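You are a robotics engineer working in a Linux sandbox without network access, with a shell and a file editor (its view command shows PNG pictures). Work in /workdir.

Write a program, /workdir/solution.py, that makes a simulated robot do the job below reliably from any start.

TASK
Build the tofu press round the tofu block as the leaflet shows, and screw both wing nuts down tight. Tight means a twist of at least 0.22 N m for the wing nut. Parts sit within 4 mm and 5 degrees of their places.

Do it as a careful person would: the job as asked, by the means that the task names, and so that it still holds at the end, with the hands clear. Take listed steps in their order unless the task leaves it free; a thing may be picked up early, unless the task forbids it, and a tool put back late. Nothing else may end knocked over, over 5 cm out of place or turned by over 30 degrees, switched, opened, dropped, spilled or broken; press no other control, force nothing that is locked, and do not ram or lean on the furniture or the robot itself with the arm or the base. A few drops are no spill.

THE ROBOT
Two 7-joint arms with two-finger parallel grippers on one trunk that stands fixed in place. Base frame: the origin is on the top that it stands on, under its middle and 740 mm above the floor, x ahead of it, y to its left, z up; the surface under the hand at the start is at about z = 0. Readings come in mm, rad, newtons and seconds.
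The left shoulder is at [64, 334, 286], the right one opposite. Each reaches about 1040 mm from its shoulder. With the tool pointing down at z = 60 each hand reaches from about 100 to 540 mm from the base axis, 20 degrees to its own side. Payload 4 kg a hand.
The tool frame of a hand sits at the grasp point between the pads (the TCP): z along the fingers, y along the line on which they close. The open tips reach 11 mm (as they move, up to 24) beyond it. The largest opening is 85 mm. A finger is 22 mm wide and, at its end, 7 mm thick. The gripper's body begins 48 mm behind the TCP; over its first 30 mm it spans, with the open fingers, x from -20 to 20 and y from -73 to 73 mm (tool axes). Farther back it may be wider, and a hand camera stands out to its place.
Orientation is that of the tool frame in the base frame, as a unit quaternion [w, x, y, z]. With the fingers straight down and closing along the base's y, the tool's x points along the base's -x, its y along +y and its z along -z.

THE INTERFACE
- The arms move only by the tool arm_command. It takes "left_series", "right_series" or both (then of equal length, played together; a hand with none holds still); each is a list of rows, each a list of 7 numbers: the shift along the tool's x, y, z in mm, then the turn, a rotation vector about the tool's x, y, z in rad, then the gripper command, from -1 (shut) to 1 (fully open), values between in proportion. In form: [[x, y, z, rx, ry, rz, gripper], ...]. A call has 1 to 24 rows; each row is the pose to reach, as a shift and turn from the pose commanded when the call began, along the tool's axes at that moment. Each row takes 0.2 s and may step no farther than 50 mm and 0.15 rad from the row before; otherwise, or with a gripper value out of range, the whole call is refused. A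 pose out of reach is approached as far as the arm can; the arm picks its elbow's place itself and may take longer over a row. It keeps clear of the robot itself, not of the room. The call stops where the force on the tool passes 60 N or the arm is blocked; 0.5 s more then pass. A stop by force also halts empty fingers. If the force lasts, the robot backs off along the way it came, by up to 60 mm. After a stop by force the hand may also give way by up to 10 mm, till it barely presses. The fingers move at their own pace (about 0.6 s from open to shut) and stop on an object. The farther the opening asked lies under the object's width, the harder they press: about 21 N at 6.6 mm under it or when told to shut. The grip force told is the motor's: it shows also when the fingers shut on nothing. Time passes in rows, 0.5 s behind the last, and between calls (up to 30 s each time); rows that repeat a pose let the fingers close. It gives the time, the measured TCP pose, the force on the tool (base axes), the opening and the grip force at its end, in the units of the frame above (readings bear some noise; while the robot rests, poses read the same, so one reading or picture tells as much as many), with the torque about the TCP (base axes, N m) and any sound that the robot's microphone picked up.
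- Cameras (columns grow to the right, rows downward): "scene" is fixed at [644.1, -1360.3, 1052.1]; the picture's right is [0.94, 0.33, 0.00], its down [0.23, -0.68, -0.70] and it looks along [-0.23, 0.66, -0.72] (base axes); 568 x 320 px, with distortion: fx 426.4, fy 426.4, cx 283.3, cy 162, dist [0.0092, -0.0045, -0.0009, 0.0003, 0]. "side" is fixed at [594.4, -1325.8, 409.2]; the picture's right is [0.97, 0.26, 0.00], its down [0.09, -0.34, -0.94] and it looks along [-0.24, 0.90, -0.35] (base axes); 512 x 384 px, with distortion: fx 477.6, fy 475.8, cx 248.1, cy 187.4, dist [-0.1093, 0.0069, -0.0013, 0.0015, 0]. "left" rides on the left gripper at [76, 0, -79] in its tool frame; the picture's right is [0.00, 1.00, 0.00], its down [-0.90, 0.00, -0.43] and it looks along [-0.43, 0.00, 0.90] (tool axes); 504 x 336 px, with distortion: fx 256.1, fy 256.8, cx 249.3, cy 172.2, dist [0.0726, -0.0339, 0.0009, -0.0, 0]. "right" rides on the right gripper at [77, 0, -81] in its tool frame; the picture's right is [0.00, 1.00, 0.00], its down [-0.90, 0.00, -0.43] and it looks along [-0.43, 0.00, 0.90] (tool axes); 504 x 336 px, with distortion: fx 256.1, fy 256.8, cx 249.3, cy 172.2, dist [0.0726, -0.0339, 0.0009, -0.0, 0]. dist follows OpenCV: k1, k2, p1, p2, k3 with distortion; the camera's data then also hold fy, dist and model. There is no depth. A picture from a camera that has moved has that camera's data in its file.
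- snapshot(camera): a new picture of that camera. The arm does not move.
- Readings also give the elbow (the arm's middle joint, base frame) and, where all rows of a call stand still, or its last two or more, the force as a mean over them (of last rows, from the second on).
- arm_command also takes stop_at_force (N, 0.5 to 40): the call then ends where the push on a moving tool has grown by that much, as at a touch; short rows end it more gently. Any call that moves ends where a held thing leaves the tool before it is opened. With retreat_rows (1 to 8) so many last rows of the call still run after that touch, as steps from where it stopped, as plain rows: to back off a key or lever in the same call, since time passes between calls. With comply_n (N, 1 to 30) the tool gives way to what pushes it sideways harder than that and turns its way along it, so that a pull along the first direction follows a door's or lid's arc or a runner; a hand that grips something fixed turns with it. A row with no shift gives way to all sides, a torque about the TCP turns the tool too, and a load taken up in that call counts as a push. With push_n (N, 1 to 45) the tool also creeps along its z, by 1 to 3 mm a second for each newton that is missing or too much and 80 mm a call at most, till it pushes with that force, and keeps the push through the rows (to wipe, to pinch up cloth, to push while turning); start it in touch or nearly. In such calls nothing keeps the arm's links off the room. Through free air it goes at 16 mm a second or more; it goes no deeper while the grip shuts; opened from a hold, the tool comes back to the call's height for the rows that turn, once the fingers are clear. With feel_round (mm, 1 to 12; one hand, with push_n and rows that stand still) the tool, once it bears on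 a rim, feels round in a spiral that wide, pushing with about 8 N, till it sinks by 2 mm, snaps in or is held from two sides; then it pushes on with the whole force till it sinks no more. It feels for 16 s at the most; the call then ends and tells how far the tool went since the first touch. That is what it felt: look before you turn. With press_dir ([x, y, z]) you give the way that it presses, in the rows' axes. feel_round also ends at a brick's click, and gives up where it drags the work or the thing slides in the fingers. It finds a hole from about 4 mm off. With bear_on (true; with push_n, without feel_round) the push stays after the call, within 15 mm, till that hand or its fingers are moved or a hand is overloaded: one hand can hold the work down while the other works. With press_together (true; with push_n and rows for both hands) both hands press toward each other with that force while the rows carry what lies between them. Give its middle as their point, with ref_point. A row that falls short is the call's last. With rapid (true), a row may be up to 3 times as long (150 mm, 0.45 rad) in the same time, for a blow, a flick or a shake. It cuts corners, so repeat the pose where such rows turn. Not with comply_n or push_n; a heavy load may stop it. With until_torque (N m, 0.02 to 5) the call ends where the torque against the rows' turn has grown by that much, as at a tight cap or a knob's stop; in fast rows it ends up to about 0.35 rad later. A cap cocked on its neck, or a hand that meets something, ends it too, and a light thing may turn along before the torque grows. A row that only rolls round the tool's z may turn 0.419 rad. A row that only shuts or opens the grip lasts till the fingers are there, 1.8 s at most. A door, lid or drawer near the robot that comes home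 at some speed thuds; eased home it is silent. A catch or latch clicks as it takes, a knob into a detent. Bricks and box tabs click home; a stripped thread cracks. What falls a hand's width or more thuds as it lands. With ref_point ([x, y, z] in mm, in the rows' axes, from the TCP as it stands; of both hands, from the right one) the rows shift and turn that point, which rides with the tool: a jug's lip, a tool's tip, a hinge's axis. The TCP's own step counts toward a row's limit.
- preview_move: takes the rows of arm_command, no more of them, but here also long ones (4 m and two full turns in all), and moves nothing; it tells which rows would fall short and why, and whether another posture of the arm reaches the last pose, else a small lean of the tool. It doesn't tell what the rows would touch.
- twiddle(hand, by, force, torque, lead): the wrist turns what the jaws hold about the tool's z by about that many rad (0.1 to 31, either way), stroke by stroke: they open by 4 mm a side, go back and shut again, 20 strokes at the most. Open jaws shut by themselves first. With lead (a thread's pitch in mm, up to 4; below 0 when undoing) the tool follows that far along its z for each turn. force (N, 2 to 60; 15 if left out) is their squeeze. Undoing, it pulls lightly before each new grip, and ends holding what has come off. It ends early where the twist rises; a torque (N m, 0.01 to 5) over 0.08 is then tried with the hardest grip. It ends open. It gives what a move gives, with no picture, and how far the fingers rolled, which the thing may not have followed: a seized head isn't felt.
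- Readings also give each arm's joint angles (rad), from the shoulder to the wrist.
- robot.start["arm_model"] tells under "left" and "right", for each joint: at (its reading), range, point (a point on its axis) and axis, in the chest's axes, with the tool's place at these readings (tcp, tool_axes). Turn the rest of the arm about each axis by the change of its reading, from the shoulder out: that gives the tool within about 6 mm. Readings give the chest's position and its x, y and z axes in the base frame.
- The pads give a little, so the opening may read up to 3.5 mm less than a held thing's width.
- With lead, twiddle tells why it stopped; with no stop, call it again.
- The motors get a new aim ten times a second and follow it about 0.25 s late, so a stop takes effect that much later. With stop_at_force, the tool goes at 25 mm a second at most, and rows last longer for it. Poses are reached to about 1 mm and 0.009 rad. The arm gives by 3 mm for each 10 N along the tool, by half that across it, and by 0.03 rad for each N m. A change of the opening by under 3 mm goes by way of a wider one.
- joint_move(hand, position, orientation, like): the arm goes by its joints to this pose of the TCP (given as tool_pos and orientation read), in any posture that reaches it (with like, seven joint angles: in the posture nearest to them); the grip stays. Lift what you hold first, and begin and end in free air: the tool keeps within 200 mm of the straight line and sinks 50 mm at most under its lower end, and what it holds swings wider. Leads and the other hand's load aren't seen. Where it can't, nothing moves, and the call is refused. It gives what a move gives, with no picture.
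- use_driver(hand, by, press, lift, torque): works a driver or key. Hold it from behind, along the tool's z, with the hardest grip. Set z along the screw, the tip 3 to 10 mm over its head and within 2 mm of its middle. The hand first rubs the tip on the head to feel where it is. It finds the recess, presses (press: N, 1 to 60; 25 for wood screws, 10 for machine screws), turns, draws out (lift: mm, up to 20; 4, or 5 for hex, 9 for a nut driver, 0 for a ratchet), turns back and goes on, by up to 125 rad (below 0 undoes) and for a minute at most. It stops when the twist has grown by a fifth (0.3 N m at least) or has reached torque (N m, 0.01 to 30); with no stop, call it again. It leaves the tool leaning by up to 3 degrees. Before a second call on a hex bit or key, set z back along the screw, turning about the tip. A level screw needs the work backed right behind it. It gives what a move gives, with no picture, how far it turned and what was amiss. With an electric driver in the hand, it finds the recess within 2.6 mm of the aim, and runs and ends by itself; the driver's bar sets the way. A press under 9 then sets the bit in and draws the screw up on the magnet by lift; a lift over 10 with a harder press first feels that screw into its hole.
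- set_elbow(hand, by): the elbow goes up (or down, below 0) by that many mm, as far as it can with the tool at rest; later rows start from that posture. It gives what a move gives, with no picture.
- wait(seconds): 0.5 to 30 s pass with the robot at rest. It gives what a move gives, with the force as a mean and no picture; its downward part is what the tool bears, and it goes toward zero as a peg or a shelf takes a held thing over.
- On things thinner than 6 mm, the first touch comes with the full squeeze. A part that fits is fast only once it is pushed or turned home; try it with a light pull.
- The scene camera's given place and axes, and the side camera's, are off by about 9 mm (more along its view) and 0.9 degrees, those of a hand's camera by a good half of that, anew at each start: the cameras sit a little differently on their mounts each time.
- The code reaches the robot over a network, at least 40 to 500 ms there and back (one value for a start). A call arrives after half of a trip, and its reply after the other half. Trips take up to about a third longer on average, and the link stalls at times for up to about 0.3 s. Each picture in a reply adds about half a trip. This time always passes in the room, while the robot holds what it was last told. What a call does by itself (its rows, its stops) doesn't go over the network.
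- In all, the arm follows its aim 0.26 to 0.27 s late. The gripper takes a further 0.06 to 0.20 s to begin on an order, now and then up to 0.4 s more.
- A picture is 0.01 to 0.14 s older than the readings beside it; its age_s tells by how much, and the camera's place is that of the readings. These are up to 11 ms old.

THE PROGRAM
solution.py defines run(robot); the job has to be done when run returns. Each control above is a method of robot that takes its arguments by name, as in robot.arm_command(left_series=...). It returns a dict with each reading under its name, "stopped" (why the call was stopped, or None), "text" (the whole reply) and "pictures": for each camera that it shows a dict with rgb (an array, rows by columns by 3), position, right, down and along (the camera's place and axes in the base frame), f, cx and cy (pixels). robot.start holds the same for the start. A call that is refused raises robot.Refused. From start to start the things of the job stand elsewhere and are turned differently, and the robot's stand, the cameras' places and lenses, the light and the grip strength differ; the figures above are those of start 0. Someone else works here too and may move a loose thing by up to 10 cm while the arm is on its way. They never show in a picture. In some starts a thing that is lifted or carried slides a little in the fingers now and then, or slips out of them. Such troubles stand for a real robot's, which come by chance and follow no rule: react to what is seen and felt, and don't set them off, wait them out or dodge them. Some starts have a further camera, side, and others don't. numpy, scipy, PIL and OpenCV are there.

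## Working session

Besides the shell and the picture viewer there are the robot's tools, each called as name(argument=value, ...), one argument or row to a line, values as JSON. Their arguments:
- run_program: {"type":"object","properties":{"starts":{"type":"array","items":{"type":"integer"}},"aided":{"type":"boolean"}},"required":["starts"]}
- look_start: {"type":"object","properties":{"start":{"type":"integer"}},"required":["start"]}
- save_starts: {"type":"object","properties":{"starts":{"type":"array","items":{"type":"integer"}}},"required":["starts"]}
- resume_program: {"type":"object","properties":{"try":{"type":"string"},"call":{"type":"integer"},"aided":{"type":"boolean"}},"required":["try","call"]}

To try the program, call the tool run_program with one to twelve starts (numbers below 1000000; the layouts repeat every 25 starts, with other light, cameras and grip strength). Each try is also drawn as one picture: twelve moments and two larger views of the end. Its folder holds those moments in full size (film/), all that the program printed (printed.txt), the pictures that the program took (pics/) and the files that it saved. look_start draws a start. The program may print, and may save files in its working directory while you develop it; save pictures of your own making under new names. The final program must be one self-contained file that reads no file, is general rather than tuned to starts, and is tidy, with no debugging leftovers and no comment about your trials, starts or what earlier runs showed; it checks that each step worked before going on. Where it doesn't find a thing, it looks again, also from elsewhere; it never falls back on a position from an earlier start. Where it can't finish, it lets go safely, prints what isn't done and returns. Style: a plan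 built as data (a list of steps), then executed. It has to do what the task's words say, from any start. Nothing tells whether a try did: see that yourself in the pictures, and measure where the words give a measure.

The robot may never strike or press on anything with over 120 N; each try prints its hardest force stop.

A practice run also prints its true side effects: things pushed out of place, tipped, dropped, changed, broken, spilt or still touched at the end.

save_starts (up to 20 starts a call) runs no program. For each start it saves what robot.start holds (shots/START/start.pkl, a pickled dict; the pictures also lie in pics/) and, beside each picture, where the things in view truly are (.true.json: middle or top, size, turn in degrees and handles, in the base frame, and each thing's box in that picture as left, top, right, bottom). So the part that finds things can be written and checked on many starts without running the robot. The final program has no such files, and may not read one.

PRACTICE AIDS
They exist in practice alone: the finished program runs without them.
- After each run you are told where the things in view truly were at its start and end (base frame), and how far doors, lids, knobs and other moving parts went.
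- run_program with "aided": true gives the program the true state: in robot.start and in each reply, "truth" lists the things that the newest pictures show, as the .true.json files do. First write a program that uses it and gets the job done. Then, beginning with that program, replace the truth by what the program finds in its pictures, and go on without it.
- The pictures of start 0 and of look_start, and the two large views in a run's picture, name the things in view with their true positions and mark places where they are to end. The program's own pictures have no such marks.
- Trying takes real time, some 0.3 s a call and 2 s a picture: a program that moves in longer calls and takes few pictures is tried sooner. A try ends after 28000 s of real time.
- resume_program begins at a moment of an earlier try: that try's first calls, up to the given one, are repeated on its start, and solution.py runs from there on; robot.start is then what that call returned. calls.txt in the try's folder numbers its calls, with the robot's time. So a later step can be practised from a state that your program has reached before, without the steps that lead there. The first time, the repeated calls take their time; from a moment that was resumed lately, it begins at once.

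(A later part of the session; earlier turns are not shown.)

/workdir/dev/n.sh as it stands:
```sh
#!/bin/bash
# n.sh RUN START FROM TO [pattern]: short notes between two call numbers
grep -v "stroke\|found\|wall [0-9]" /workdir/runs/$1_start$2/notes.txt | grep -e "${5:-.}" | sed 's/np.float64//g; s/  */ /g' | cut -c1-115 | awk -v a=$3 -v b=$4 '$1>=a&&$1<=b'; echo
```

```bash
cd /workdir && dev/n.sh 038 819 0 120 | head -120; ls runs/038_start819; cat final.sh; cat build.sh
```

```text
0 p-1 find the parts
21 p7 mount right [ 1.03 1.09 1.76 -0.02 -0.45 -0.29] [370.29 -0.21 0. 0. 0. -90.09] 0.9889366897595939
44 p14 mount left [ 2.14 3.24 7.51 -0.02 0.02 -0.3 ] [370.21 0.09 0. 0. 0. -90.03] 0.9977955892904347
57 p17 set the drain board on the dowels
60 p18 recognise drain board [-0.15 0.65 0. 0. 0. -0.05] [(0.92, 1.0)]
60 p18 grasp right 1.9 7 57
65 p19 near 1.0
67 p19 shut 57.3 [-0.4 0.3 -0.1]
68 p20 near 0.99
76 p22 slip [-0.05 -0.4 0.63 0. 0.13 0.05] 0.99 0.99 57.3
76 p22 follow press base [ 0.67 0.26 -0.05] 0.93
81 p22 peck [ 0.17 -0.11 0.52 0.08 0.2 0.05] [ 0.3 0.7 -0.4] the force
87 p23 follow press base [-0.08 -0.17 0.02] 1.0
87 p23 set [ 0.59 -0.23 0.16] 1.0
87 p23 lay the tofu on the drain board
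91 p24 recognise tofu block [ 0.59 -0.32 0. 0. 0. 0.12] [(0.94, 0.95)]
91 p24 grasp right 2.6 0 52
96 p25 near 0.98
98 p25 shut 52.0 [-1.1 -0.7 0. ]
99 p26 near 0.87
108 p28 slip [-0.11 -0.37 0.65 0.02 0.03 -0.02] 0.81 0.9 52.0
108 p28 follow press base [ 0.03 -0.36 -0.09] 0.94
112 p28 peck [-0.25 0.05 0.85 0.1 0.03 0.21] [ 0.8 -0.5 -1.9] the force
118 p29 follow press base [-0.33 0.08 0.08] 1.0
118 p29 set [0.46 0.54 0.19] 1.0
118 p29 stand the far long board in its groove

calls.txt
film
film.png
log.pkl
notes.txt
pics
printed.txt
solution.py
#!/bin/bash
cd /workdir; cat src/*.py | grep -v '#D$' > solution.py; python3 -m py_compile solution.py; grep -n 'note(\|DEBUG\|show(\|state(' solution.py; wc solution.py
#!/bin/bash
cd /workdir; cat src/*.py "$@" > solution.py; python3 -m py_compile solution.py
```

View /workdir/runs/038_start819/film.png

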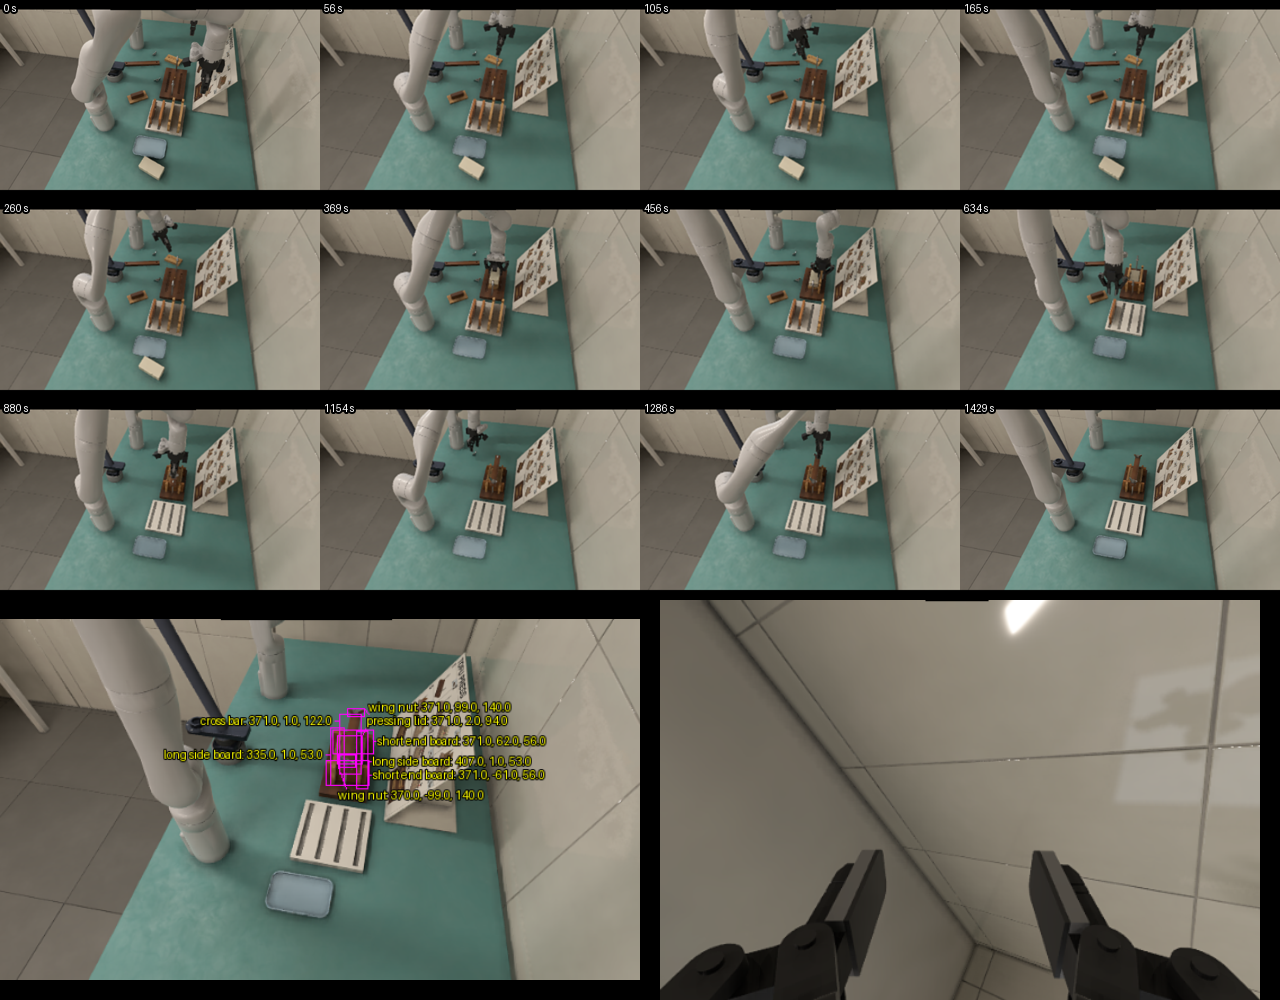

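```bash
cd /workdir && ./final.sh; awk 'length>120' solution.py | wc -l; grep -n 'open(\|pickle\|imwrite\|np.save\|np.load' solution.py; python3 -m pyflakes solution.py 2>&1 | head; sed -n 1,420p solution.py
```

```text
  2018  12866 103764 solution.py
0
python3.13: No module named pyflakes
"""Build the tofu press round the tofu block and screw its wing nuts down.

Lengths are in mm and angles in rad; poses are 4 x 4 matrices in the robot's
base frame. A part's own frame sits in the middle of its underside, z up, with
y across the faces that the fingers hold.
"""
from collections import Counter, namedtuple
from contextlib import suppress
from functools import cached_property, lru_cache
from itertools import permutations, product

import cv2
import numpy as np
from scipy.optimize import least_squares
from scipy.spatial.distance import cdist
from scipy.spatial.transform import Rotation


class Trouble(Exception):
    """Something did not go as planned."""


class Refusal(Trouble):
    """The robot would not make a move."""


# ---------------------------------------------------------------- geometry

def turn(vector):
    return cv2.Rodrigues(np.asarray(vector, float))[0]


def turn_of(matrix):
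    return Rotation.from_matrix(matrix[:3, :3]).as_rotvec()


def motion(shift=(0, 0, 0), rotation=(0, 0, 0)):
    pose = np.eye(4)
    pose[:3, :3], pose[:3, 3] = turn(rotation), shift
    return pose


def frame(x=0.0, y=0.0, z=0.0, yaw=0.0):
    return motion((x, y, z), (0, 0, yaw))


def inverse(pose):
    return np.linalg.inv(pose)


def apply(pose, points):
    return np.asarray(points, float) @ pose[:3, :3].T + pose[:3, 3]


def raised(pose, height):
    return frame(z=height) @ pose


def yaw_of(pose):
    return np.arctan2(pose[1, 0], pose[0, 0])


def tilt_of(pose):
    return np.arccos(np.clip(pose[2, 2], -1, 1))


def levelled(pose):
    return frame(*pose[:3, 3], yaw_of(pose))


def wrap(angle, period=2 * np.pi):
    return (angle + period / 2) % period - period / 2


def norm(vectors):
    return np.linalg.norm(vectors, axis=-1)


def apart(pose, other):
    return norm(pose[:2, 3] - other[:2, 3])


def distance(pose, other):
    """How far two poses are apart, a turn counted as at the end of a 60 mm lever."""
    step = inverse(pose) @ other
    return np.hypot(norm(step[:3, 3]), 60 * norm(cv2.Rodrigues(step[:3, :3])[0].ravel()))


def between(pose, other, share):
    step = inverse(pose) @ other
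    return pose @ motion(share * step[:3, 3], share * cv2.Rodrigues(step[:3, :3])[0].ravel())


def block(length, width, bottom, top, x=0.0, y=0.0):
    return (x - length / 2, y - width / 2, bottom, x + length / 2, y + width / 2, top)


def corners_of(box, grow=0.0):
    return np.array(list(product(*zip(box[:3] - grow, box[3:] + grow))))


def skin(boxes, spacing):
    """Points on the faces of boxes, as spheres (x, y, z, radius) without size."""
    points = []
    for box in boxes:
        axes = [np.linspace(a, b, int(np.ceil((b - a) / spacing)) + 1) for a, b in zip(box[:3], box[3:])]
        grid = np.stack(np.meshgrid(*axes), -1).reshape(-1, 3)
        points.append(grid[(np.isclose(grid, box[:3]) | np.isclose(grid, box[3:])).any(1)])
    return np.pad(np.vstack(points), ((0, 0), (0, 1)))


def placed(pose, spheres):
    return np.column_stack([apply(pose, spheres[:, :3]), spheres[:, 3]])


def clearance(spheres, bodies, enough):
    """The smallest gap between spheres and bodies, counted up to `enough`."""
    gap, centres, radii = enough, spheres[:, :3].T.copy(), spheres[:, 3].copy()
    low, high = (centres - radii).min(1), (centres + radii).max(1)
    for body in bodies:
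        corners = apply(body.pose, body.model.corners)
        if max((corners.min(0) - high).max(), (low - corners.max(0)).max()) < gap:
            local = body.pose[:3, :3].T @ (centres - body.pose[:3, 3:])
            near = beyond(body.model.bounds, local).max(0) - radii < gap
            if near.any():
                outside = beyond(body.model.boxes, local[:, near])
                gaps = np.sqrt((np.maximum(outside, 0) ** 2).sum(1)) + np.minimum(outside.max(1), 0)
                gap = min(gap, (gaps - radii[near]).min())
    return gap


def beyond(boxes, columns):
    """How far points, given as columns, lie outside boxes along each axis."""
    return np.maximum(boxes[..., :3, None] - columns, columns - boxes[..., 3:, None])


def last_hit(points, eye, pose, boxes, grow=0.0):
    """The share of the way from each point to the eye at which it leaves the last of the boxes, or zero."""
    start = ((points - pose[:3, 3]) @ pose[:3, :3]).T
    ray = ((eye - pose[:3, 3]) @ pose[:3, :3])[:, None] - start + 1e-9
    near, far = (boxes[:, :3, None] - grow - start) / ray, (boxes[:, 3:, None] + grow - start) / ray
    enter, leave = np.minimum(near, far).max(1), np.minimum(np.maximum(near, far).min(1), 1)
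    return (leave * (np.maximum(enter, 0) < leave)).max(0)


def tops(points, pose, boxes):
    """How high boxes reach over each of the points, or zero."""
    return 1e5 * last_hit(points * (1, 1, 0), (0, 0, 1e5), pose, boxes)


def hidden(points, eye, pose, boxes, grow=0.0):
    """Which of the points the boxes hide from the eye."""
    return last_hit(points, eye, pose, boxes, grow) > 0


# ------------------------------------------------------------------- parts

BEVEL = 0.15            # rounded edges show this far inside a part's size
EDGE_SPACING = 3.0
ROD_X, ROD_TOP, BAR_TOP = 99.0, 142.0, 130.0
RING_Z, WING_TOP = 12.2, 21.0


def line(a, b, spacing=EDGE_SPACING):
    """Samples (point, direction) along an edge."""
    a, b = np.array(a, float), np.array(b, float)
    count = max(min(9, int(norm(b - a)) - 1), int(norm(b - a) / spacing) - 1)
    steps = np.arange(1, count + 1)[:, None] / (count + 1)
    return np.hstack([a + steps * (b - a), np.tile((b - a) / norm(b - a), (count, 1))])


def outline(corners, spacing=EDGE_SPACING):
    return [line(a, b, spacing) for a, b in zip(corners, np.roll(corners, -1, 0))]


def rectangle(length, width, z, x=0.0, y=0.0):
    signs = ((-1, -1), (1, -1), (1, 1), (-1, 1))
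    return outline([(x + i * length / 2, y + j * width / 2, z) for i, j in signs])


def circle(radius, z, x=0.0, y=0.0, count=14):
    angle = np.arange(count) * 2 * np.pi / count
    cos, sin, zero = np.cos(angle), np.sin(angle), np.zeros(count)
    return [np.column_stack([x + radius * cos, y + radius * sin, z + zero, -sin, cos, zero])]


def prism(half_profile, width, bevel=BEVEL):
    """Edges of a square-cornered plate; its (x, z) profile is mirrored about x = 0."""
    profile = np.array(half_profile + [(-x, z) for x, z in half_profile[::-1]], float)
    heading = np.sign(np.roll(profile, -1, 0) - np.roll(profile, 1, 0))
    profile += bevel * heading[:, ::-1] * (-1, 1)
    front, back = ([(x, side * (width / 2 - bevel), z) for x, z in profile] for side in (-1, 1))
    return outline(front) + outline(back) + [line(a, b) for a, b in zip(front, back)]


def slab(length, width, bottom, top, bevel=BEVEL):
    return prism([(length / 2, bottom), (length / 2, top)], width, bevel)


class Model:
    """The shape of a thing: boxes that fill it and the edges that a camera sees."""

    def __init__(self, name, boxes, edges=()):
        self.name = name
        self.boxes = np.array(boxes, float)
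        self.edges = np.vstack([np.zeros((0, 6)), *edges])
        self.bounds = np.append(self.boxes[:, :3].min(0), self.boxes[:, 3:].max(0))
        self.corners = corners_of(self.bounds)
        self.height = self.bounds[5]
        self.tall = self.height > 200

    @lru_cache(None)
    def spheres(self, spacing):
        return skin(self.boxes, spacing)


class Body:
    """A thing, where it is and what rides on it."""

    def __init__(self, model, pose):
        self.model, self.pose, self.load = model, pose, []
        self.lost = False           # if so, the pose tells only where it was last

    @property
    def shape(self):
        """The model that a camera goes by."""
        return NUT_ALL_ROUND if self.model is NUT and tilt_of(self.pose) > 0.4 else self.model

    def move(self, pose):
        for part in self.load:
            part.pose = pose @ inverse(self.pose) @ part.pose
        self.pose = pose

    def middle(self):
        return apply(self.pose, (0, 0, min(self.model.height / 2, 40)))


BASE = Model(
    "press base",
    [block(240, 136, 0, 22)]
    + [box for x in (-ROD_X, ROD_X) for box in (block(8, 8, 0, ROD_TOP, x), block(17, 17, 0, 114, x))],
    slab(240, 136, 0, 22) + rectangle(165.8, 13.6, 21.85, y=36) + rectangle(165.8, 13.6, 21.85, y=-36))
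DRAIN = Model(
    "drain board", [block(108, 57, 0, 16)],
    slab(108, 57, 0, 16, 0.1) + circle(4.5, 16, 35) + circle(4.5, 16, -35)
    + [circle(2, 16, x, y, 6)[0] for x, y in product((-20, 0, 20), (-16, 0, 16))])
TOFU = Model("tofu block", [block(102, 52, 1.2, 34.4)], slab(102, 52, 1.2, 34.4))
LONG = Model(
    "long side board",
    [block(164, 12, 0, 40), block(108.8, 12, 0, 74), block(14.4, 12, 0, 74, 74.8), block(14.4, 12, 0, 74, -74.8)],
    prism([(82, 0), (82, 74), (67.6, 74), (67.6, 40), (54.4, 40), (54.4, 74)], 12))
SHORT = Model(
    "short end board",
    [block(116, 12, 34, 68), block(58.8, 12, 0, 68), block(15.4, 12, 0, 68, 50.3), block(15.4, 12, 0, 68, -50.3)],
    prism([(29.4, 0), (29.4, 34), (42.6, 34), (42.6, 0), (58, 0), (58, 68)], 12))
LID = Model(
    "pressing lid", [block(108, 58, 0, 12), block(72, 22, 10, 40)],
    slab(108, 58, 0, 12, 0.4) + slab(72, 22, 11.6, 40, 0.4))
BAR = Model(
    "cross bar", [block(234, 30, 0, 16)],
    slab(234, 30, 0, 16, 0.15) + circle(4.75, 16, ROD_X) + circle(4.75, 16, -ROD_X))
NUT = Model(
    "wing nut", [block(17, 17, 0, 12), block(3.2, 8, 0, WING_TOP, y=19), block(3.2, 8, 0, WING_TOP, y=-19)],
    circle(7.8, RING_Z, count=26) + circle(4.3, RING_Z, count=18)
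    + rectangle(3.2, 7, WING_TOP, y=19) + rectangle(3.2, 7, WING_TOP, y=-19))
WING = ((8.8, 2.5), (15.5, 5.5), (23, 14), (22.5, WING_TOP), (15.5, WING_TOP), (7.8, RING_Z))
NUT_ALL_ROUND = Model(
    "wing nut", [block(14, 14, 0, 12)] + [box for way in (-1, 1) for box in (
        block(3.2, 8, 5, 14, y=12 * way), block(3.2, 8, 9, 17, y=15 * way), block(3.2, 8, 13, WING_TOP, y=18.8 * way))],
    circle(7.8, RING_Z, count=26) + circle(4.3, RING_Z) + circle(9.3, 0, count=26) + circle(4.3, 0)
    + [edge for x, way in product((-1.6, 1.6), (-1, 1)) for edge in outline([(x, way * y, z) for y, z in WING])])
STAND = Model(
    "board stand",
    [block(184, 184, 0, 6), block(9, 184, 0, 16, 87.5), block(9, 184, 0, 16, -87.5)]
    + [block(184, width, 0, 16, y=y) for width, y in ((13, -85.5), (34, -48), (34, 0), (34, 48), (13, 85.5))],
    slab(184, 184, 0, 16) + [edge for y in (-72, -24, 24, 72) for edge in rectangle(166.4, 14.2, 16, y=y)])
STAND_SLOTS = ((SHORT, frame(y=-72, z=6)), (SHORT, frame(y=-24, z=6)),
               (LONG, frame(y=24, z=6)), (LONG, frame(y=72, z=6)))
LEAFLET_SHEET = np.array([(-210, -96.5, 0), (210, -96.5, 0), (210, 38, 265), (-210, 38, 265)], float)
LEAFLET = Model(
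    "leaflet", [(-210, -96.5 + 134.5 * i / 18, 0, 210, 96.5, 265 * (i + 1) / 18) for i in range(18)],
    outline(LEAFLET_SHEET, 8.0))
SAUCER = Model("saucer", [block(150, 4, 0, 10, y=y) for y in (-46, 46)] + [block(4, 96, 0, 10, x) for x in (-73, 73)])
WALL = Model("wall", [(-3000, 0, -100, 3000, 500, 3000)])
TABLE = Model("table", [block(6000, 6000, -100, 0)])
TRUNK = Model(
    "trunk", [block(96, 96, 0, 110), (-110, -40, 60, 60, 40, 125), block(50, 50, 0, 450), block(50, 50, 450, 1400)])
PEDESTAL = Model("arm's foot", [block(96, 60, 0, 290), block(60, 96, 0, 290), block(80, 80, 0, 290)])


# -------------------------------------------------------------------- hand

FULL_OPENING = 85.0
FINGERS_DOWN = motion(rotation=(np.pi, 0, 0))
HAND_BODY = [block(76, 56, -150, -100), block(56, 84, -150, -100), (-60, -20, -132, -30, 20, -86),
             (35, -12, -135, 70, 12, -100), (64, -24, -125, 104, 24, -78), (35, -48, -200, 88, 48, -140)]


def tip_reach(opening):
    """How far the finger tips stand beyond the TCP."""
    return np.sqrt(57.5 ** 2 - (opening / 2 - 5.7) ** 2) - 33.2


@lru_cache(None)
def finger_boxes(opening):
    pad, tip = opening / 2, tip_reach(opening)
    crank = 0.8 * (1 - opening / FULL_OPENING) - 0.12
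    knuckle = np.array([pad + 25.5, tip - 51])
    elbow = np.array([30.6 + 31.7 * np.cos(crank), 31.7 * np.sin(crank) - 83.5])
    finger = [(-11, pad, tip - 38, 11, pad + 7.5, tip), (-10, pad, tip - 42, 10, pad + 13.5, tip - 6),
              (-19.5, pad + 1, tip - 58, 19.5, pad + 14, tip - 38), (-14, pad + 1, tip - 58, 14, pad + 32, tip - 44)]
    for share in (0.25, 0.5, 0.75, 1.0):
        y, z = knuckle + share * (elbow - knuckle)
        finger.append(block(29, 17, z - 8, z + 8, y=y))
        y, z = (1 - share) * np.array([pad + 7.5, tip - 44.5]) + share * np.array([13.2, -77.5])
        finger.append(block(39, 14, z - 8, z + 8, y=y))
    mirrored = [(x0, -y1, z0, x1, -y0, z1) for x0, y0, z0, x1, y1, z1 in finger]
    return np.array(finger + mirrored + [block(40, 84, -100, -62), block(32, 50, -100, -48)])


@lru_cache(None)
def hand_spheres(opening, spacing):
    return np.vstack([skin(finger_boxes(opening), spacing), skin(HAND_BODY, spacing + 2)])


# ---------------------------------------------------------------- pictures

ON_TABLE = (30, 30, 1e-3, 1e-6, 1e-6, 0.5)      # how freely a fit may shift and turn a body
MOUNT_PLAY = (8, 8, 8, 0.012, 0.012, 0.012)
UNSURE_VIEW = (30, 30, 8, 0.01, 0.01, 0.5)
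TABLE_TONES = (-0.32, 0.02, 4.6)
LATTICE = np.array(list(product(np.linspace(0, 1, 9), np.linspace(0, 1, 5), np.linspace(0, 1, 17))))


class Mount:
    """The correction from a camera's given place to its true one."""

    def __init__(self):
        self.correction, self.known = np.eye(4), False


class Picture:
    """A camera's picture with its lens and place; for a hand camera also the tool's state."""

    def __init__(self, data, mount, tool=None, opening=None):
        self.mount, self.tool, self.opening = mount, tool, opening
        self.rgb = np.asarray(data["rgb"], np.float32)
        self.light = (self.rgb / 200) ** 2.2
        self.focal = np.array([data["f"], data.get("fy", data["f"])])
        self.centre = np.array([data["cx"], data["cy"]])
        self.lens = np.array(data.get("dist", np.zeros(5)), float)
        self.given = camera_pose(data)

    @property
    def pose(self):
        return self.given @ self.mount.correction

    def project(self, points):
        """The pixels of points; those out of the lens's range come out far off the picture."""
        local = apply(inverse(self.pose), points)
        depth = np.maximum(local[..., 2], 1e-3)
        x, y = np.clip(local[..., 0] / depth, -2, 2), np.clip(local[..., 1] / depth, -2, 2)
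        k1, k2, p1, p2, k3 = self.lens
        r = np.minimum(x * x + y * y, 1.7)
        gain = 1 + r * (k1 + r * (k2 + r * k3))
        bent = np.stack([x * gain + 2 * p1 * x * y + p2 * (r + 2 * x * x),
                         y * gain + 2 * p2 * x * y + p1 * (r + 2 * y * y)], -1)
        return bent * self.focal + self.centre

    def rays(self):
        """Per pixel, the direction in which it looks, in the camera's frame."""
        bent = (np.dstack(np.indices(self.rgb.shape[:2])[::-1]) - self.centre) / self.focal
        flat = cv2.undistortPoints(bent.reshape(-1, 1, 2), np.eye(3), self.lens).reshape(bent.shape)
        rays = np.dstack([flat, np.ones(flat.shape[:2])])
        return rays / norm(rays)[..., None]

    @cached_property
    def tones(self):
        """Per pixel, against the table top: how much redder, how much yellower and how much brighter it is."""
        red, green, blue = np.log(cv2.GaussianBlur(self.rgb, (0, 0), 0.7) + 6).transpose(2, 0, 1)
        tones = np.dstack([red - green, green - blue, green])
        lit = tones[green > np.median(green) - 0.6]
        table = lit[lit[:, 0] < min(np.percentile(lit[:, 0], 4) + 0.1, -0.05)]
        return tones - np.float32(np.median(table, 0) if len(table) > 1000 else TABLE_TONES)

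    @cached_property
    def tabletop(self):
        """Per pixel, from 0 to 1, how much it looks like the bare table."""
        return np.clip(1.5 - 5 * self.tones[..., 0], 0, 1)

    def covered(self, pose, boxes, grow=0.0):
        """A mask of the pixels that boxes cover."""
        mask = np.zeros(self.rgb.shape[:2], np.uint8)
        for box in boxes:
            pixels = self.project(apply(pose, box[:3] - grow + LATTICE * (box[3:] - box[:3] + 2 * grow)))
            pixels = pixels[(np.abs(pixels - self.centre) < self.focal * (1.25, 0.95)).all(1)]
            if len(pixels):
                cv2.fillConvexPoly(mask, cv2.convexHull(np.rint(8 * pixels).astype(np.int32)), 1, shift=3)
        return mask

    @cached_property
    def unblocked(self):
        """A mask of the pixels that the hand's own fingers leave free."""
        mask = np.pad(np.ones(np.subtract(self.rgb.shape[:2], 8), np.uint8), 4)
        if self.tool is not None:
            fingers = [box for box in finger_boxes(round(self.opening)) if box[5] > -55]
            mask &= 1 - self.covered(self.tool, fingers, 0.5 if self.mount.known else 9.0)
        return mask

    def edges_of(self, body, others):
        """The body's edge samples that show clear of each other, with their pixels and normals."""
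        edges, eye = body.shape.edges, self.pose[:3, 3]
        points = apply(body.pose, edges[:, :3])
        pixels = self.project(points)
        along = self.project(apply(body.pose, edges[:, :3] + edges[:, 3:])) - pixels
        scale = norm(along) + 1e-9
        keep = (sample(self.unblocked, pixels, cv2.INTER_NEAREST) > 0) & (scale * norm(points - eye) > 60)
        for other in {body, *others}:
            if other.model is not LEAFLET or other is not body:
                keep[keep] = ~hidden(points[keep], eye, other.pose, other.shape.boxes, -0.45 if other is body else -0.1)
```

```bash
cd /workdir && sed -n 420,860p solution.py
```

```text
                keep[keep] = ~hidden(points[keep], eye, other.pose, other.shape.boxes, -0.45 if other is body else -0.1)
        edges, pixels, scale, along = edges[keep], pixels[keep], scale[keep], (along / scale[:, None])[keep]
        normals = along[:, ::-1] * (1, -1)
        across = np.abs(normals @ pixels.T - (normals * pixels).sum(1)[:, None])
        beside = np.abs(along @ pixels.T - (along * pixels).sum(1)[:, None])
        offset = edges[:, None, :3] - edges[None, :, :3]
        distinct = norm(np.cross(offset, edges[:, None, 3:])) > 2.5
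        twins = (across < 2.2) & (beside < 1 + 0.6 * EDGE_SPACING * scale[:, None]) & (np.abs(along @ along.T) > 0.97)
        return edges[:, :3], pixels, normals, ~(twins & distinct).any(1)

    def contrast(self, pixels, normals, offsets):
        """How steeply the light changes at offsets along the normals, and how strong that looks there."""
        centres = pixels[:, None] + normals[:, None] * offsets[:, None]
        step, side = 0.75 * normals[:, None], normals[:, None, ::-1] * (1, -1)
        ahead, behind = (sum(sample(self.light, points + k * side, cv2.INTER_CUBIC) for k in (-1, 0, 1)) / 3
                         for points in (centres + step, centres - step))
        steepness = norm(ahead - behind)
        return steepness, 64 * steepness / np.maximum((ahead + behind).mean(2) / 2, 0.0063) ** 0.77

    def slopes(self, pose, points, normals):
        """How far edge pixels move along their normals as a frame that carries them, and as the camera, moves."""
        relative, points = inverse(self.pose) @ pose, apply(inverse(pose), points)
        local = apply(relative, points)
        pull = normals * self.focal / local[:, 2:]
        pull = np.column_stack([pull, -(pull * local[:, :2]).sum(1) / local[:, 2]])
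        own = pull @ relative[:3, :3]
        return np.hstack([own, np.cross(points, own)]), -np.hstack([pull, np.cross(local, pull)])

    def nearest_edges(self, pixels, normals, reach):
        """For each pixel the offset of the likeliest edge within reach, and whether there is one."""
        offsets = np.arange(-reach - 0.25, reach + 0.3, 0.25)
        steepness, strength = self.contrast(pixels, normals, offsets)
        before, middle, after = steepness[:, :-2], steepness[:, 1:-1], steepness[:, 2:]
        merit = strength[:, 1:-1] * ((middle > before) & (middle >= after)) * np.exp(-(offsets[1:-1] / reach) ** 2)
        best = np.arange(len(pixels)), merit.argmax(1)
        fine = 0.125 * (before - after)[best] / np.minimum((before - 2 * middle + after)[best], -1e-9)
        return offsets[1:-1][best[1]] + np.clip(fine, -0.25, 0.25), merit[best] > 7


def camera_pose(data):
    axes = np.column_stack([data["right"], data["down"], data["along"]])
    return motion(data["position"], turn_of(axes))


def sample(image, pixels, method=cv2.INTER_LINEAR):
    shape = pixels.shape[:-1] + image.shape[2:]
    if pixels.size == 0:
        return np.zeros(shape, image.dtype)
    grid = pixels.reshape(len(pixels), -1, 2).astype(np.float32)
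    return cv2.remap(image, grid, None, method).reshape(shape)


def sightings(pictures, body, others):
    """For each picture, the edges that it should show of a body and its load; the points in the base frame."""
    for picture, part in product(pictures, [body, *body.load]):
        points, *rest = picture.edges_of(part, [body, *body.load, *others])
        if len(points):
            yield picture, apply(part.pose, points), *rest


def snap(pictures, body, others, reach, swing):
    """Shift and turn a body on the table to where its edges show best."""
    origin = levelled(body.pose)
    shifts = np.linspace(-reach, reach, 21)
    moves = np.array(list(product(shifts, shifts, np.linspace(-swing, swing, 13))), np.float32)
    offsets = np.arange(-40, 40.1)
    merit = np.zeros(len(moves))
    for picture, points, pixels, normals, _ in sightings(pictures, body, others):
        slopes = picture.slopes(origin, points, normals)[0][:, (0, 1, 5)].astype(np.float32)
        spread = max(0.5, 0.05 * reach * np.median(norm(slopes[:, :2])))
        strength = cv2.GaussianBlur(np.minimum(picture.contrast(pixels, normals, offsets)[1], 45), (9, 1), spread)
        filled = sum(picture.covered(other.pose, other.model.boxes) for other in {body, *body.load, *others})
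        ahead, behind = (sample(filled, pixels + way * normals, cv2.INTER_NEAREST) > 0 for way in (3, -3))
        bare = sample(picture.tabletop - 0.5, pixels[:, None] + normals[:, None] * offsets[:, None])
        border = cv2.filter2D(bare, -1, np.sign(np.arange(-10, 11.0))[None])
        strength += 4 * border * (1.0 * behind - ahead)[:, None]
        strength = cv2.resize(strength, (243, len(points)), interpolation=cv2.INTER_CUBIC)
        index = np.clip(3 * slopes @ moves.T + 121.5, 0, 242).astype(np.intp)
        merit += np.take_along_axis(strength, index, 1).sum(0)
    if merit.any():
        x, y, yaw = moves[np.argmax(merit * (1 - 0.02 * norm(moves / (reach, reach, swing))))]
        body.move(origin @ frame(x, y, 0, yaw) @ inverse(origin) @ body.pose)


def fit(pictures, bodies, others, play=ON_TABLE, pivot=None, mount=None, reaches=(3, 2, 1.5)):
    """Refine the poses of bodies, and a camera's mount if given, from the edges in pictures.

    `play` is how far each body may be off in the six ways to move about `pivot`, a frame within its own
    that is level unless given.
    """
    pivots = [inverse(body.pose) @ levelled(body.pose) if pivot is None else pivot for body in bodies]
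    stiffness = 1 / np.array(list(play) * len(bodies) + list(MOUNT_PLAY)) ** 2
    moved = np.zeros(len(stiffness))
    for reach in reaches:
        rows, misses, trust = [], [], []
        for index, body in enumerate(bodies):
            for picture, points, pixels, normals, clear in sightings(pictures, body, [*bodies, *others]):
                offsets, found = picture.nearest_edges(pixels, normals, reach)
                of_body, of_camera = picture.slopes(body.pose @ pivots[index], points, normals)
                row = np.zeros((len(points), len(moved)))
                row[:, 6 * index:6 * index + 6] = of_body
                row[:, -6:] = of_camera * (picture.mount is mount)
                rows.append(row)
                misses.append(offsets)
                trust.append(found * np.where(clear, 1, 0.1))
        if not rows:
            return
        rows, misses, trust, step = np.vstack(rows), np.concatenate(misses), np.concatenate(trust), 0 * moved
        for scale in np.geomspace(reach, max(0.3, reach / 6), 8):
            weighted = rows.T * trust / (1 + ((misses - rows @ step) / scale) ** 2)
            step = np.linalg.solve(weighted @ rows + np.diag(stiffness), weighted @ misses - stiffness * moved)
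        moved += step
        for body, pivot, move in zip(bodies, pivots, step.reshape(-1, 6)):
            body.move(body.pose @ pivot @ motion(move[:3], move[3:]) @ inverse(pivot))
        if mount is not None:
            mount.correction = mount.correction @ motion(step[-6:-3], step[-3:])


def support(pictures, body, others):
    """The share of a body's visible edges that show where they should, long and cross edges counting alike."""
    hits, totals = np.zeros(2), np.zeros(2)
    for picture, points, pixels, normals, clear in sightings(pictures, body, others):
        offsets, found = picture.nearest_edges(pixels, normals, 3.0)
        slack = 0.6 + 0.3 * picture.focal[0] / norm(points - picture.pose[:3, 3])
        crosswise = np.abs(normals @ np.linalg.eigh(normals.T @ normals)[1][:, 1]) < 0.6
        hits += np.bincount(crosswise, found & (np.abs(offsets) < slack + ~clear), 2)
        totals += np.bincount(crosswise, minlength=2)
    weights = np.minimum(totals, 0.15 * totals.sum())
    return weights @ (hits / np.maximum(totals, 8)) / max(weights.sum(), 1)


def calibrate(pictures, bodies, others):
    """Find a camera's mount from its pictures of the same bodies, led by the first of them."""
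    mount, lead, start = pictures[0].mount, bodies[0], bodies[0].pose
    seen = []
    for picture in pictures:
        snap([picture], lead, others, 30, 0.08)
        fit([picture], [lead], others, UNSURE_VIEW, reaches=(5, 4, 3, 2))
        marks, pixels, *_ = picture.edges_of(lead, others)
        if len(marks) > 150 and support([picture], lead, others) > 0.5:
            seen.append((picture, marks[::8], pixels[::8]))
        lead.move(start)
    if not seen:
        raise Trouble(f"no picture shows the {lead.model.name} clearly")

    def misses(values):
        mount.correction = motion(values[:3], values[3:6])
        lead.move(start @ frame(*values[6:8], 0, values[8]))
        offsets = np.vstack([picture.project(apply(lead.pose, marks)) - pixels for picture, marks, pixels in seen])
        return np.append(0.3 * offsets, values[:6] / MOUNT_PLAY)

    misses(least_squares(misses, np.zeros(9), x_scale=(*MOUNT_PLAY, 8, 8, 0.02), loss="soft_l1").x)
    mount.known = True
    for body in bodies[1:]:
        snap(pictures, body, others, 20, 0.1)
    fit(pictures, bodies, others, mount=mount, reaches=(3, 2, 1.5, 1.5))


# ----------------------------------------------------------------- finding

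# The tones of each stuff against the table top, and their spread.
DARK_WOOD = ((0.66, 0.21, -0.45), (0.13, 0.13, 0.5))
PALE_WOOD = ((0.55, 0.31, 0.0), (0.1, 0.09, 0.45))
RED_WOOD = ((0.66, 0.3, -0.35), (0.09, 0.12, 0.6))
ANY_WOOD = ((0.62, 0.27, -0.25), (0.15, 0.17, 0.7))
CURD = ((0.37, 0.07, 0.4), (0.07, 0.05, 0.35))
WHITE = ((0.37, 0.03, 0.2), (0.09, 0.07, 0.5))
GLAZE = ((0.19, -0.1, 0.0), (0.07, 0.055, 0.5))
NOT_TABLE, METAL = "not table", "metal"
CELL = 4.0

Patch = namedtuple("Patch", "stuff z points weight")


def patch(stuff, z, length, width, x=0.0, y=0.0, weight=1.0):
    """A level rectangle that should show a stuff or, with a weight below zero, should not."""
    axes = [middle + size * np.linspace(-0.5, 0.5, int(size / 2) + 2) for middle, size in ((x, length), (y, width))]
    return [Patch(stuff, z, np.array(list(product(*axes))), weight)]


def border(stuff, z, length, width, weight=-1.0, breadth=8):
    sides = [(length, breadth, 0, width / 2), (breadth, width, length / 2, 0)]
    return [patch(stuff, z, a, b, way * x, way * y, weight / 4)[0] for a, b, x, y in sides for way in (-1, 1)]


LOOKS = {
    BASE: patch(DARK_WOOD, 16, 225, 120) + border(DARK_WOOD, 16, 275, 170),
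    STAND: patch(ANY_WOOD, 50, 100, 150, weight=0.5) + border(WHITE, 16, 174, 174, 0.3, 4)
    + border(NOT_TABLE, 16, 168, 168, 0.7) + border(NOT_TABLE, 16, 215, 215, -0.8),
    LEAFLET: [patch(NOT_TABLE, z, 24, 4, way * x, z / 1.97 - 96.5, sign / 4)[0]
              for z, way, (x, sign) in product((45, 130), (-1, 1), ((192, 1), (228, -1)))]
    + patch(WHITE, 45, 60, 20, -8, -74, 0.3) + patch(ANY_WOOD, 45, 105, 20, 102, -74, 0.4)
    + patch(NOT_TABLE, 0, 400, 16, y=-110, weight=-0.4),
    BAR: patch(DARK_WOOD, 12, 222, 20) + border(DARK_WOOD, 12, 262, 60),
    LID: patch(DARK_WOOD, 36, 62, 14, weight=0.5) + border(PALE_WOOD, 10, 96, 46, 0.6, 4)
    + border(ANY_WOOD, 10, 135, 90, -0.9),
    DRAIN: patch(PALE_WOOD, 12, 98, 47) + border(ANY_WOOD, 12, 135, 85),
    TOFU: patch(CURD, 36, 92, 42) + border(CURD, 36, 130, 80),
    SAUCER: border(GLAZE, 6, 135, 82, 1.5) + border(GLAZE, 6, 175, 125, -0.7),
    NUT: patch(METAL, 9, 12, 12, weight=0.7) + patch(METAL, 15, 2, 8, y=17, weight=0.25)
    + patch(METAL, 15, 2, 8, y=-17, weight=0.25) + border(METAL, 9, 50, 70, -0.8),
}


def likeness(picture, stuff):
    """Per pixel, from 0 to 1, how much it looks like a stuff."""
    if stuff == NOT_TABLE:
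        return 1 - picture.tabletop
    if stuff == METAL:
        redder, _, brighter = picture.tones.transpose(2, 0, 1)
        around = cv2.medianBlur(np.clip(64 * brighter + 128, 0, 255).astype(np.uint8), 51) / np.float32(64) - 2
        return np.clip(np.abs(brighter - around) / 0.35 + redder / 0.3 - 0.1, 0, 1) * (redder < 0.48)
    return 1 / (1 + (norm((picture.tones - np.float32(stuff[0])) / np.float32(stuff[1])) / 1.5) ** 4)


def plan_view(pictures, masks, stuff, grid):
    """At each point of a grid, from -0.5 to 0.5, how much the pictures show a stuff there."""
    total, weights = 0, 0.05
    for picture, mask in zip(pictures, masks):
        pixels = picture.project(grid)
        weight = sample(mask, pixels, cv2.INTER_NEAREST) * (700 / norm(grid - picture.pose[:3, 3])) ** 3
        total, weights = total + weight * (sample(likeness(picture, stuff), pixels) - 0.5), weights + weight
    return np.float32(total / weights)


def grid_round(centre, radius, cell=CELL):
    steps = np.arange(-radius, radius + 1, cell)
    return np.stack(np.meshgrid(centre[0] + steps, centre[1] + steps, 0.0), -1)[:, :, 0]


def candidates(pictures, model, others, centre, radius):
    """Rough poses, best first, at which the pictures show the colours of a model."""
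    grid, looks = grid_round(centre, radius), LOOKS[model]
    masks = [picture.unblocked & (sum(picture.covered(body.pose, body.model.boxes, 2) for body in others) == 0)
             for picture in pictures]
    layers = {(stuff, z): plan_view(pictures, masks, stuff, grid + (0, 0, z)) for stuff, z in {p[:2] for p in looks}}
    half = int(max(norm(p.points).max() for p in looks) / CELL) + 1
    yaws = np.arange(0, 2 if model is LEAFLET else 1, 1 / 30) * np.pi
    scores = np.zeros((len(yaws), *grid.shape[:2]), np.float32)
    for (score, yaw), (key, layer) in product(zip(scores, yaws), layers.items()):
        kernel = np.zeros((2 * half + 1, 2 * half + 1), np.float32)
        for points, weight in (p[2:] for p in looks if p[:2] == key):
            columns, rows = np.rint(points @ frame(yaw=yaw)[:2, :2].T / CELL).astype(int).T + half
            np.add.at(kernel, (rows, columns), weight / len(points))
        score += cv2.filter2D(layer, -1, kernel, borderType=cv2.BORDER_CONSTANT)
    best = scores.max(0)
    enough = max(0.3, 0.7 * best.max())
    while best.max() > enough:
        row, column = np.unravel_index(best.argmax(), best.shape)
        yield best.max(), frame(*grid[row, column], yaws[scores[:, row, column].argmax()])
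        best[norm(grid - grid[row, column]) < 30] = 0


def settle(pictures, body, others):
    """Bring a roughly placed body to where its edges show. Tells how well they do."""
    def clarity(picture):
        return len(picture.edges_of(body, others)[0]) / norm(picture.pose[:3, 3] - body.pose[:3, 3])

    known = pictures[0].mount.known
    views = sorted(pictures, key=clarity)[-3 if known else -1:]
    for reach in (25, 15) if body.model is LEAFLET else (10 if known else 25,):
        snap(views, body, others, reach, 0.4 if body.model is NUT else 0.1)
    height = body.pose[2, 3]
    fit(views, [body], others, ON_TABLE if known else UNSURE_VIEW)
    seen = support(views, body, others)
    if not known:
        body.move(frame(*body.pose[:2, 3], height, yaw_of(body.pose)))
    return seen


def find(pictures, model, others, centre, radius):
    """The body that the pictures show within a radius of a point, or None."""
    found = []
    for (score, pose), _ in zip(candidates(pictures, model, others, centre, radius), range(3)):
        on_saucer = any(other.model is SAUCER and apart(other.pose, pose) < 45 for other in others)
        for quarter in range(4 if model is STAND else 1):
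            body = Body(model, pose @ frame(z=4 * on_saucer, yaw=quarter * np.pi / 2))
            if model is STAND:
                body.load = [Body(board, body.pose @ slot) for board, slot in STAND_SLOTS]
            seen = settle(pictures, body, others) if len(model.edges) else 0.9
            if seen > 0.5 and seen + score > (1.55 if model is NUT else 1.3):
                found.append((seen + score, body))
    return max(found, key=lambda entry: entry[0])[1] if found else None


def best_fit(pictures, body, others, guesses, play, pivot=None):
    """Fit a body from several guesses, the likeliest first, and keep the best outcome. Tells how well that shows."""
    outcomes = []
    for guess in guesses:
        body.move(guess)
        fit(pictures, [body], others, play, pivot, reaches=(5, 3, 2, 1.5))
        outcomes.append((support(pictures, body, others) - 0.03 * bool(outcomes), body.pose))
        if outcomes[-1][0] > 0.95:
            break
    seen, pose = max(outcomes, key=lambda outcome: outcome[0])
    body.move(pose)
    return seen


# ------------------------------------------------------------ fallen parts

STUFFS = {DRAIN: PALE_WOOD, TOFU: CURD, LONG: PALE_WOOD, SHORT: RED_WOOD, LID: ANY_WOOD, BAR: DARK_WOOD,
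          NUT_ALL_ROUND: METAL}
HEADINGS = 12           # classes that the edges in a picture are sorted into
ANY_WAY = (8, 8, 8, 0.15, 0.15, 0.15)


@lru_cache(None)
def probes(model):
    """About a model's middle: points within it, samples of its edges, and which of those show from each octant."""
    shuffled, middle = np.random.default_rng(0).permutation, np.array([0, 0, model.height / 2, 0, 0, 0])
    inner, edges = shuffled(skin(model.boxes + np.repeat((1.5, -1.5), 3), 6.0))[:40, :3], shuffled(model.edges)[:120]
    unseen = [hidden(edges[:, :3], eye, np.eye(4), model.boxes, -0.45) for eye in product((-1e4, 1e4), repeat=3)]
    return inner - middle[:3], edges - middle, ~np.array(unseen)


class Clues:
    """The colours and edges in a picture that the known bodies do not account for."""

    def __init__(self, picture, model, others):
        self.picture, self.model, self.eye = picture, model, picture.pose[:3, 3]
        ends, shape = apply(picture.pose, 1500 * picture.rays()), picture.rgb.shape[:2]
        self.depth, owner, known = 1500.0 * picture.unblocked, np.full(shape, -1), np.zeros(shape, np.uint8)
        for index, body in enumerate(others):
            area = np.nonzero(picture.covered(body.pose, body.model.boxes, 3) | (body.model is TABLE))
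            depth = np.full(shape, np.inf)
            depth[area] = 1500 * (1 - last_hit(ends[area], self.eye, body.pose, body.model.boxes))
            owner[depth < self.depth], self.depth = index, np.minimum(depth, self.depth)
            _, pixels, normals, _ = picture.edges_of(body, others)
            dashes = pixels[:, None] + 0.5 + normals[:, None, ::-1] * ((2, -2), (-2, 2))
            cv2.polylines(known, list(np.int32(dashes)), False, 1, 2)
        alike, usual = likeness(picture, STUFFS[model]), np.zeros(shape, np.float32)
        for index in np.unique(owner):
            usual[owner == index] = 1 if others[index].model is LEAFLET else np.median(alike[owner == index])
        self.colour = np.minimum(2 * alike - 1, np.maximum(1 - 2 * cv2.dilate(usual, np.ones((5, 5))), 0))
        light = cv2.GaussianBlur(np.log(picture.rgb + 15), (0, 0), 0.8)
        slopes = np.array([cv2.Sobel(light, cv2.CV_32F, *order, scale=100) for order in ((1, 0), (0, 1))])
        slopes = np.take_along_axis(slopes, np.hypot(*slopes).argmax(2)[None, ..., None], 3)[..., 0]
        blank = (cv2.Canny(*np.int16(slopes), 14, 30, L2gradient=True) == 0) | (known > 0)
        askew = (wrap(np.arctan2(slopes[0], -slopes[1]) - k * np.pi / HEADINGS, np.pi) for k in range(HEADINGS))
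        self.gaps = np.array([cv2.distanceTransform(np.uint8(blank | (abs(angle) > 0.3)), cv2.DIST_L2, 3)
                              for angle in askew])

    def spot(self, places, turns, points):
        """For points of a part at many poses: their pixels, their rows and columns, and whether they show."""
        points = points @ turns.transpose(0, 2, 1) + places[:, None]
        pixels = self.picture.project(points)
        cell = tuple(np.clip(pixels[..., 1 - axis] + 0.5, 0, size - 1).astype(np.intp)
                     for axis, size in enumerate(self.depth.shape))
        return pixels, cell, norm(points - self.eye) < self.depth[cell] + 4

    def merit(self, places, turns, slack, stride=1):
        """How well a part at each of many poses would account for the clues, its edges within `slack` pixels."""
        inner, edges, showing = probes(self.model)
        _, cell, seen = self.spot(places, turns, inner[::stride])
        colour = (self.colour[cell] * seen).mean(1)
        pixels, cell, seen = self.spot(places, turns, edges[::stride, :3])
        along = self.spot(places, turns, edges[::stride, :3] + edges[::stride, 3:])[0] - pixels
        heading = np.rint(np.arctan2(along[..., 1], along[..., 0]) * HEADINGS / np.pi).astype(np.intp) % HEADINGS
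        octant = (np.einsum("ni,nij->nj", self.eye - places, turns) > 0) @ (4, 2, 1)
        nearness = 1 / (1 + (self.gaps[(heading, *cell)] / slack) ** 2)
        return 0.35 * colour + ((nearness - 0.2) * seen * showing[octant, ::stride]).mean(1)


def scatter(dice, model, others, centre, radius):
    """Random middles and orientations of a part that has come to rest within a radius of a point."""
    count = 700 * radius
    quarters = np.column_stack([4 * dice.random(count), dice.choice((-1, 0, 1), count, p=(0.04, 0.92, 0.04)),
                                dice.choice((0, 0, 1, 2, 3), count)])
    askew = dice.normal(0, (0, 0.25, 0.4), (count, 3)) * (dice.random((count, 3)) < (0, 0.25, 0.5))
    turns = Rotation.from_euler("ZXY" if model is NUT_ALL_ROUND else "ZYX", quarters * np.pi / 2 + askew).as_matrix()
    way = radius * dice.random(count) ** 0.8 * np.exp(2j * np.pi * dice.random(count))
    places = np.column_stack([centre[0] + way.real, centre[1] + way.imag, np.zeros(count)])
    inner, edges, _ = probes(model)
    feet = places + np.einsum("nij,nj->ni", turns, dice.choice(inner, count))
    ground = np.max([tops(feet, body.pose, body.model.boxes) for body in others if not body.model.tall], 0)
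    places[:, 2] = ground - (turns[:, 2] @ edges[:, :3].T).min(1)
    return places, turns


def jostle(dice, model, hints, count=4000):
    """Random middles and orientations of a part that lies at one of some poses, or rests a little above it."""
    poses, spread = dice.choice(hints, count), dice.random((count, 1))
    shifts, swings = spread * dice.normal((0, 0, 20), (5, 5, 12), (count, 3)), spread * dice.normal(0, 0.15, (count, 3))
    turns = poses[:, :3, :3] @ Rotation.from_rotvec(swings).as_matrix()
    return poses[:, :3] @ (0, 0, model.height / 2, 1) + shifts, turns


def find_fallen(pictures, model, others, centre, radius, hints):
    """The pose at which the pictures show a part, however it lies, round a point or near a hinted pose; or None."""
    def merits_of(places, turns):
        batches = (slice(start, start + 400) for start in range(0, len(places), 400))
        return np.hstack([np.mean([clue.merit(places[batch], turns[batch], slack, stride) for clue in clues], 0)
                          for batch in batches])

    dice, model = np.random.default_rng(0), NUT_ALL_ROUND if model is NUT else model
    clues = [Clues(picture, model, others) for picture in pictures]
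    places, turns = map(np.concatenate, zip(scatter(dice, model, others, centre, radius), jostle(dice, model, hints)))
    size = model.bounds[3:] - model.bounds[:3]
    levers = np.sqrt(size @ size - size ** 2) / 2.4
    for keep, slack, stride in ((2500, 7, 4), (500, 5, 3), (100, 3, 1), (30, 1.5, 1)):
        merits, tally, best = merits_of(places, turns), Counter(), []
        kinds = np.rint(np.column_stack([places / min(25, norm(size) / 5), 0.9 * turns[:, :, 2]])) @ dice.random(6)
        for index in np.argsort(-merits):
            tally[kinds[index]] += 1
            if len(best) < keep and tally[kinds[index]] <= 1 + keep // 120:
                best.append(index)
        places, turns, merits = places[best], turns[best], merits[best]
        for _ in range(int(1000 / keep ** 0.5)):
            steps = dice.standard_t(2, (2, len(best), 3)) * (dice.random((2, len(best), 3)) < 0.4) * 0.8 * slack
            swings, hinges = Rotation.from_rotvec(steps[1] / levers), dice.choice(probes(model)[1], len(best))[:, :3]
            flips = np.where(dice.random((len(best), 1, 1)) < 0.12, (1, -1, -1), 1)
            shifts = np.einsum("nij,nj->ni", turns, steps[0] + hinges - swings.apply(hinges))
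            tried = places + shifts, turns @ swings.as_matrix() * flips
            gained = merits_of(*tried)
            better = gained > merits
            places[better], turns[better], merits[better] = tried[0][better], tried[1][better], gained[better]
    found, middle = [], frame(z=model.height / 2)
    for pose in hints + [motion(places[k], turn_of(turns[k])) @ inverse(middle) for k in np.argsort(-merits)[:10]]:
        body = Body(model, pose)
        fit(pictures, [body], others, ANY_WAY, middle, reaches=(4, 3, 2, 1.5))
        merit, seen = merits_of(body.middle()[None], body.pose[None, :3, :3])[0], support(pictures, body, others)
        found.append((2 * merit + seen, seen, body.pose))
    score, seen, pose = max(found, key=lambda entry: entry[0])
    return pose if score > 1.15 and seen > 0.66 else None


# -------------------------------------------------------------------- arms

LINK_RADIUS = 52.0
GIVE = 0.3              # mm that the arm yields for each newton


class Chain:
    """The kinematics of one arm."""

    def __init__(self, model, chest):
        self.range = np.array(model["range"], float)
        self.points = apply(chest, model["point"])
        self.axes = np.array(model["axis"]) @ chest[:3, :3].T
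        self.axes /= norm(self.axes)[:, None]
```

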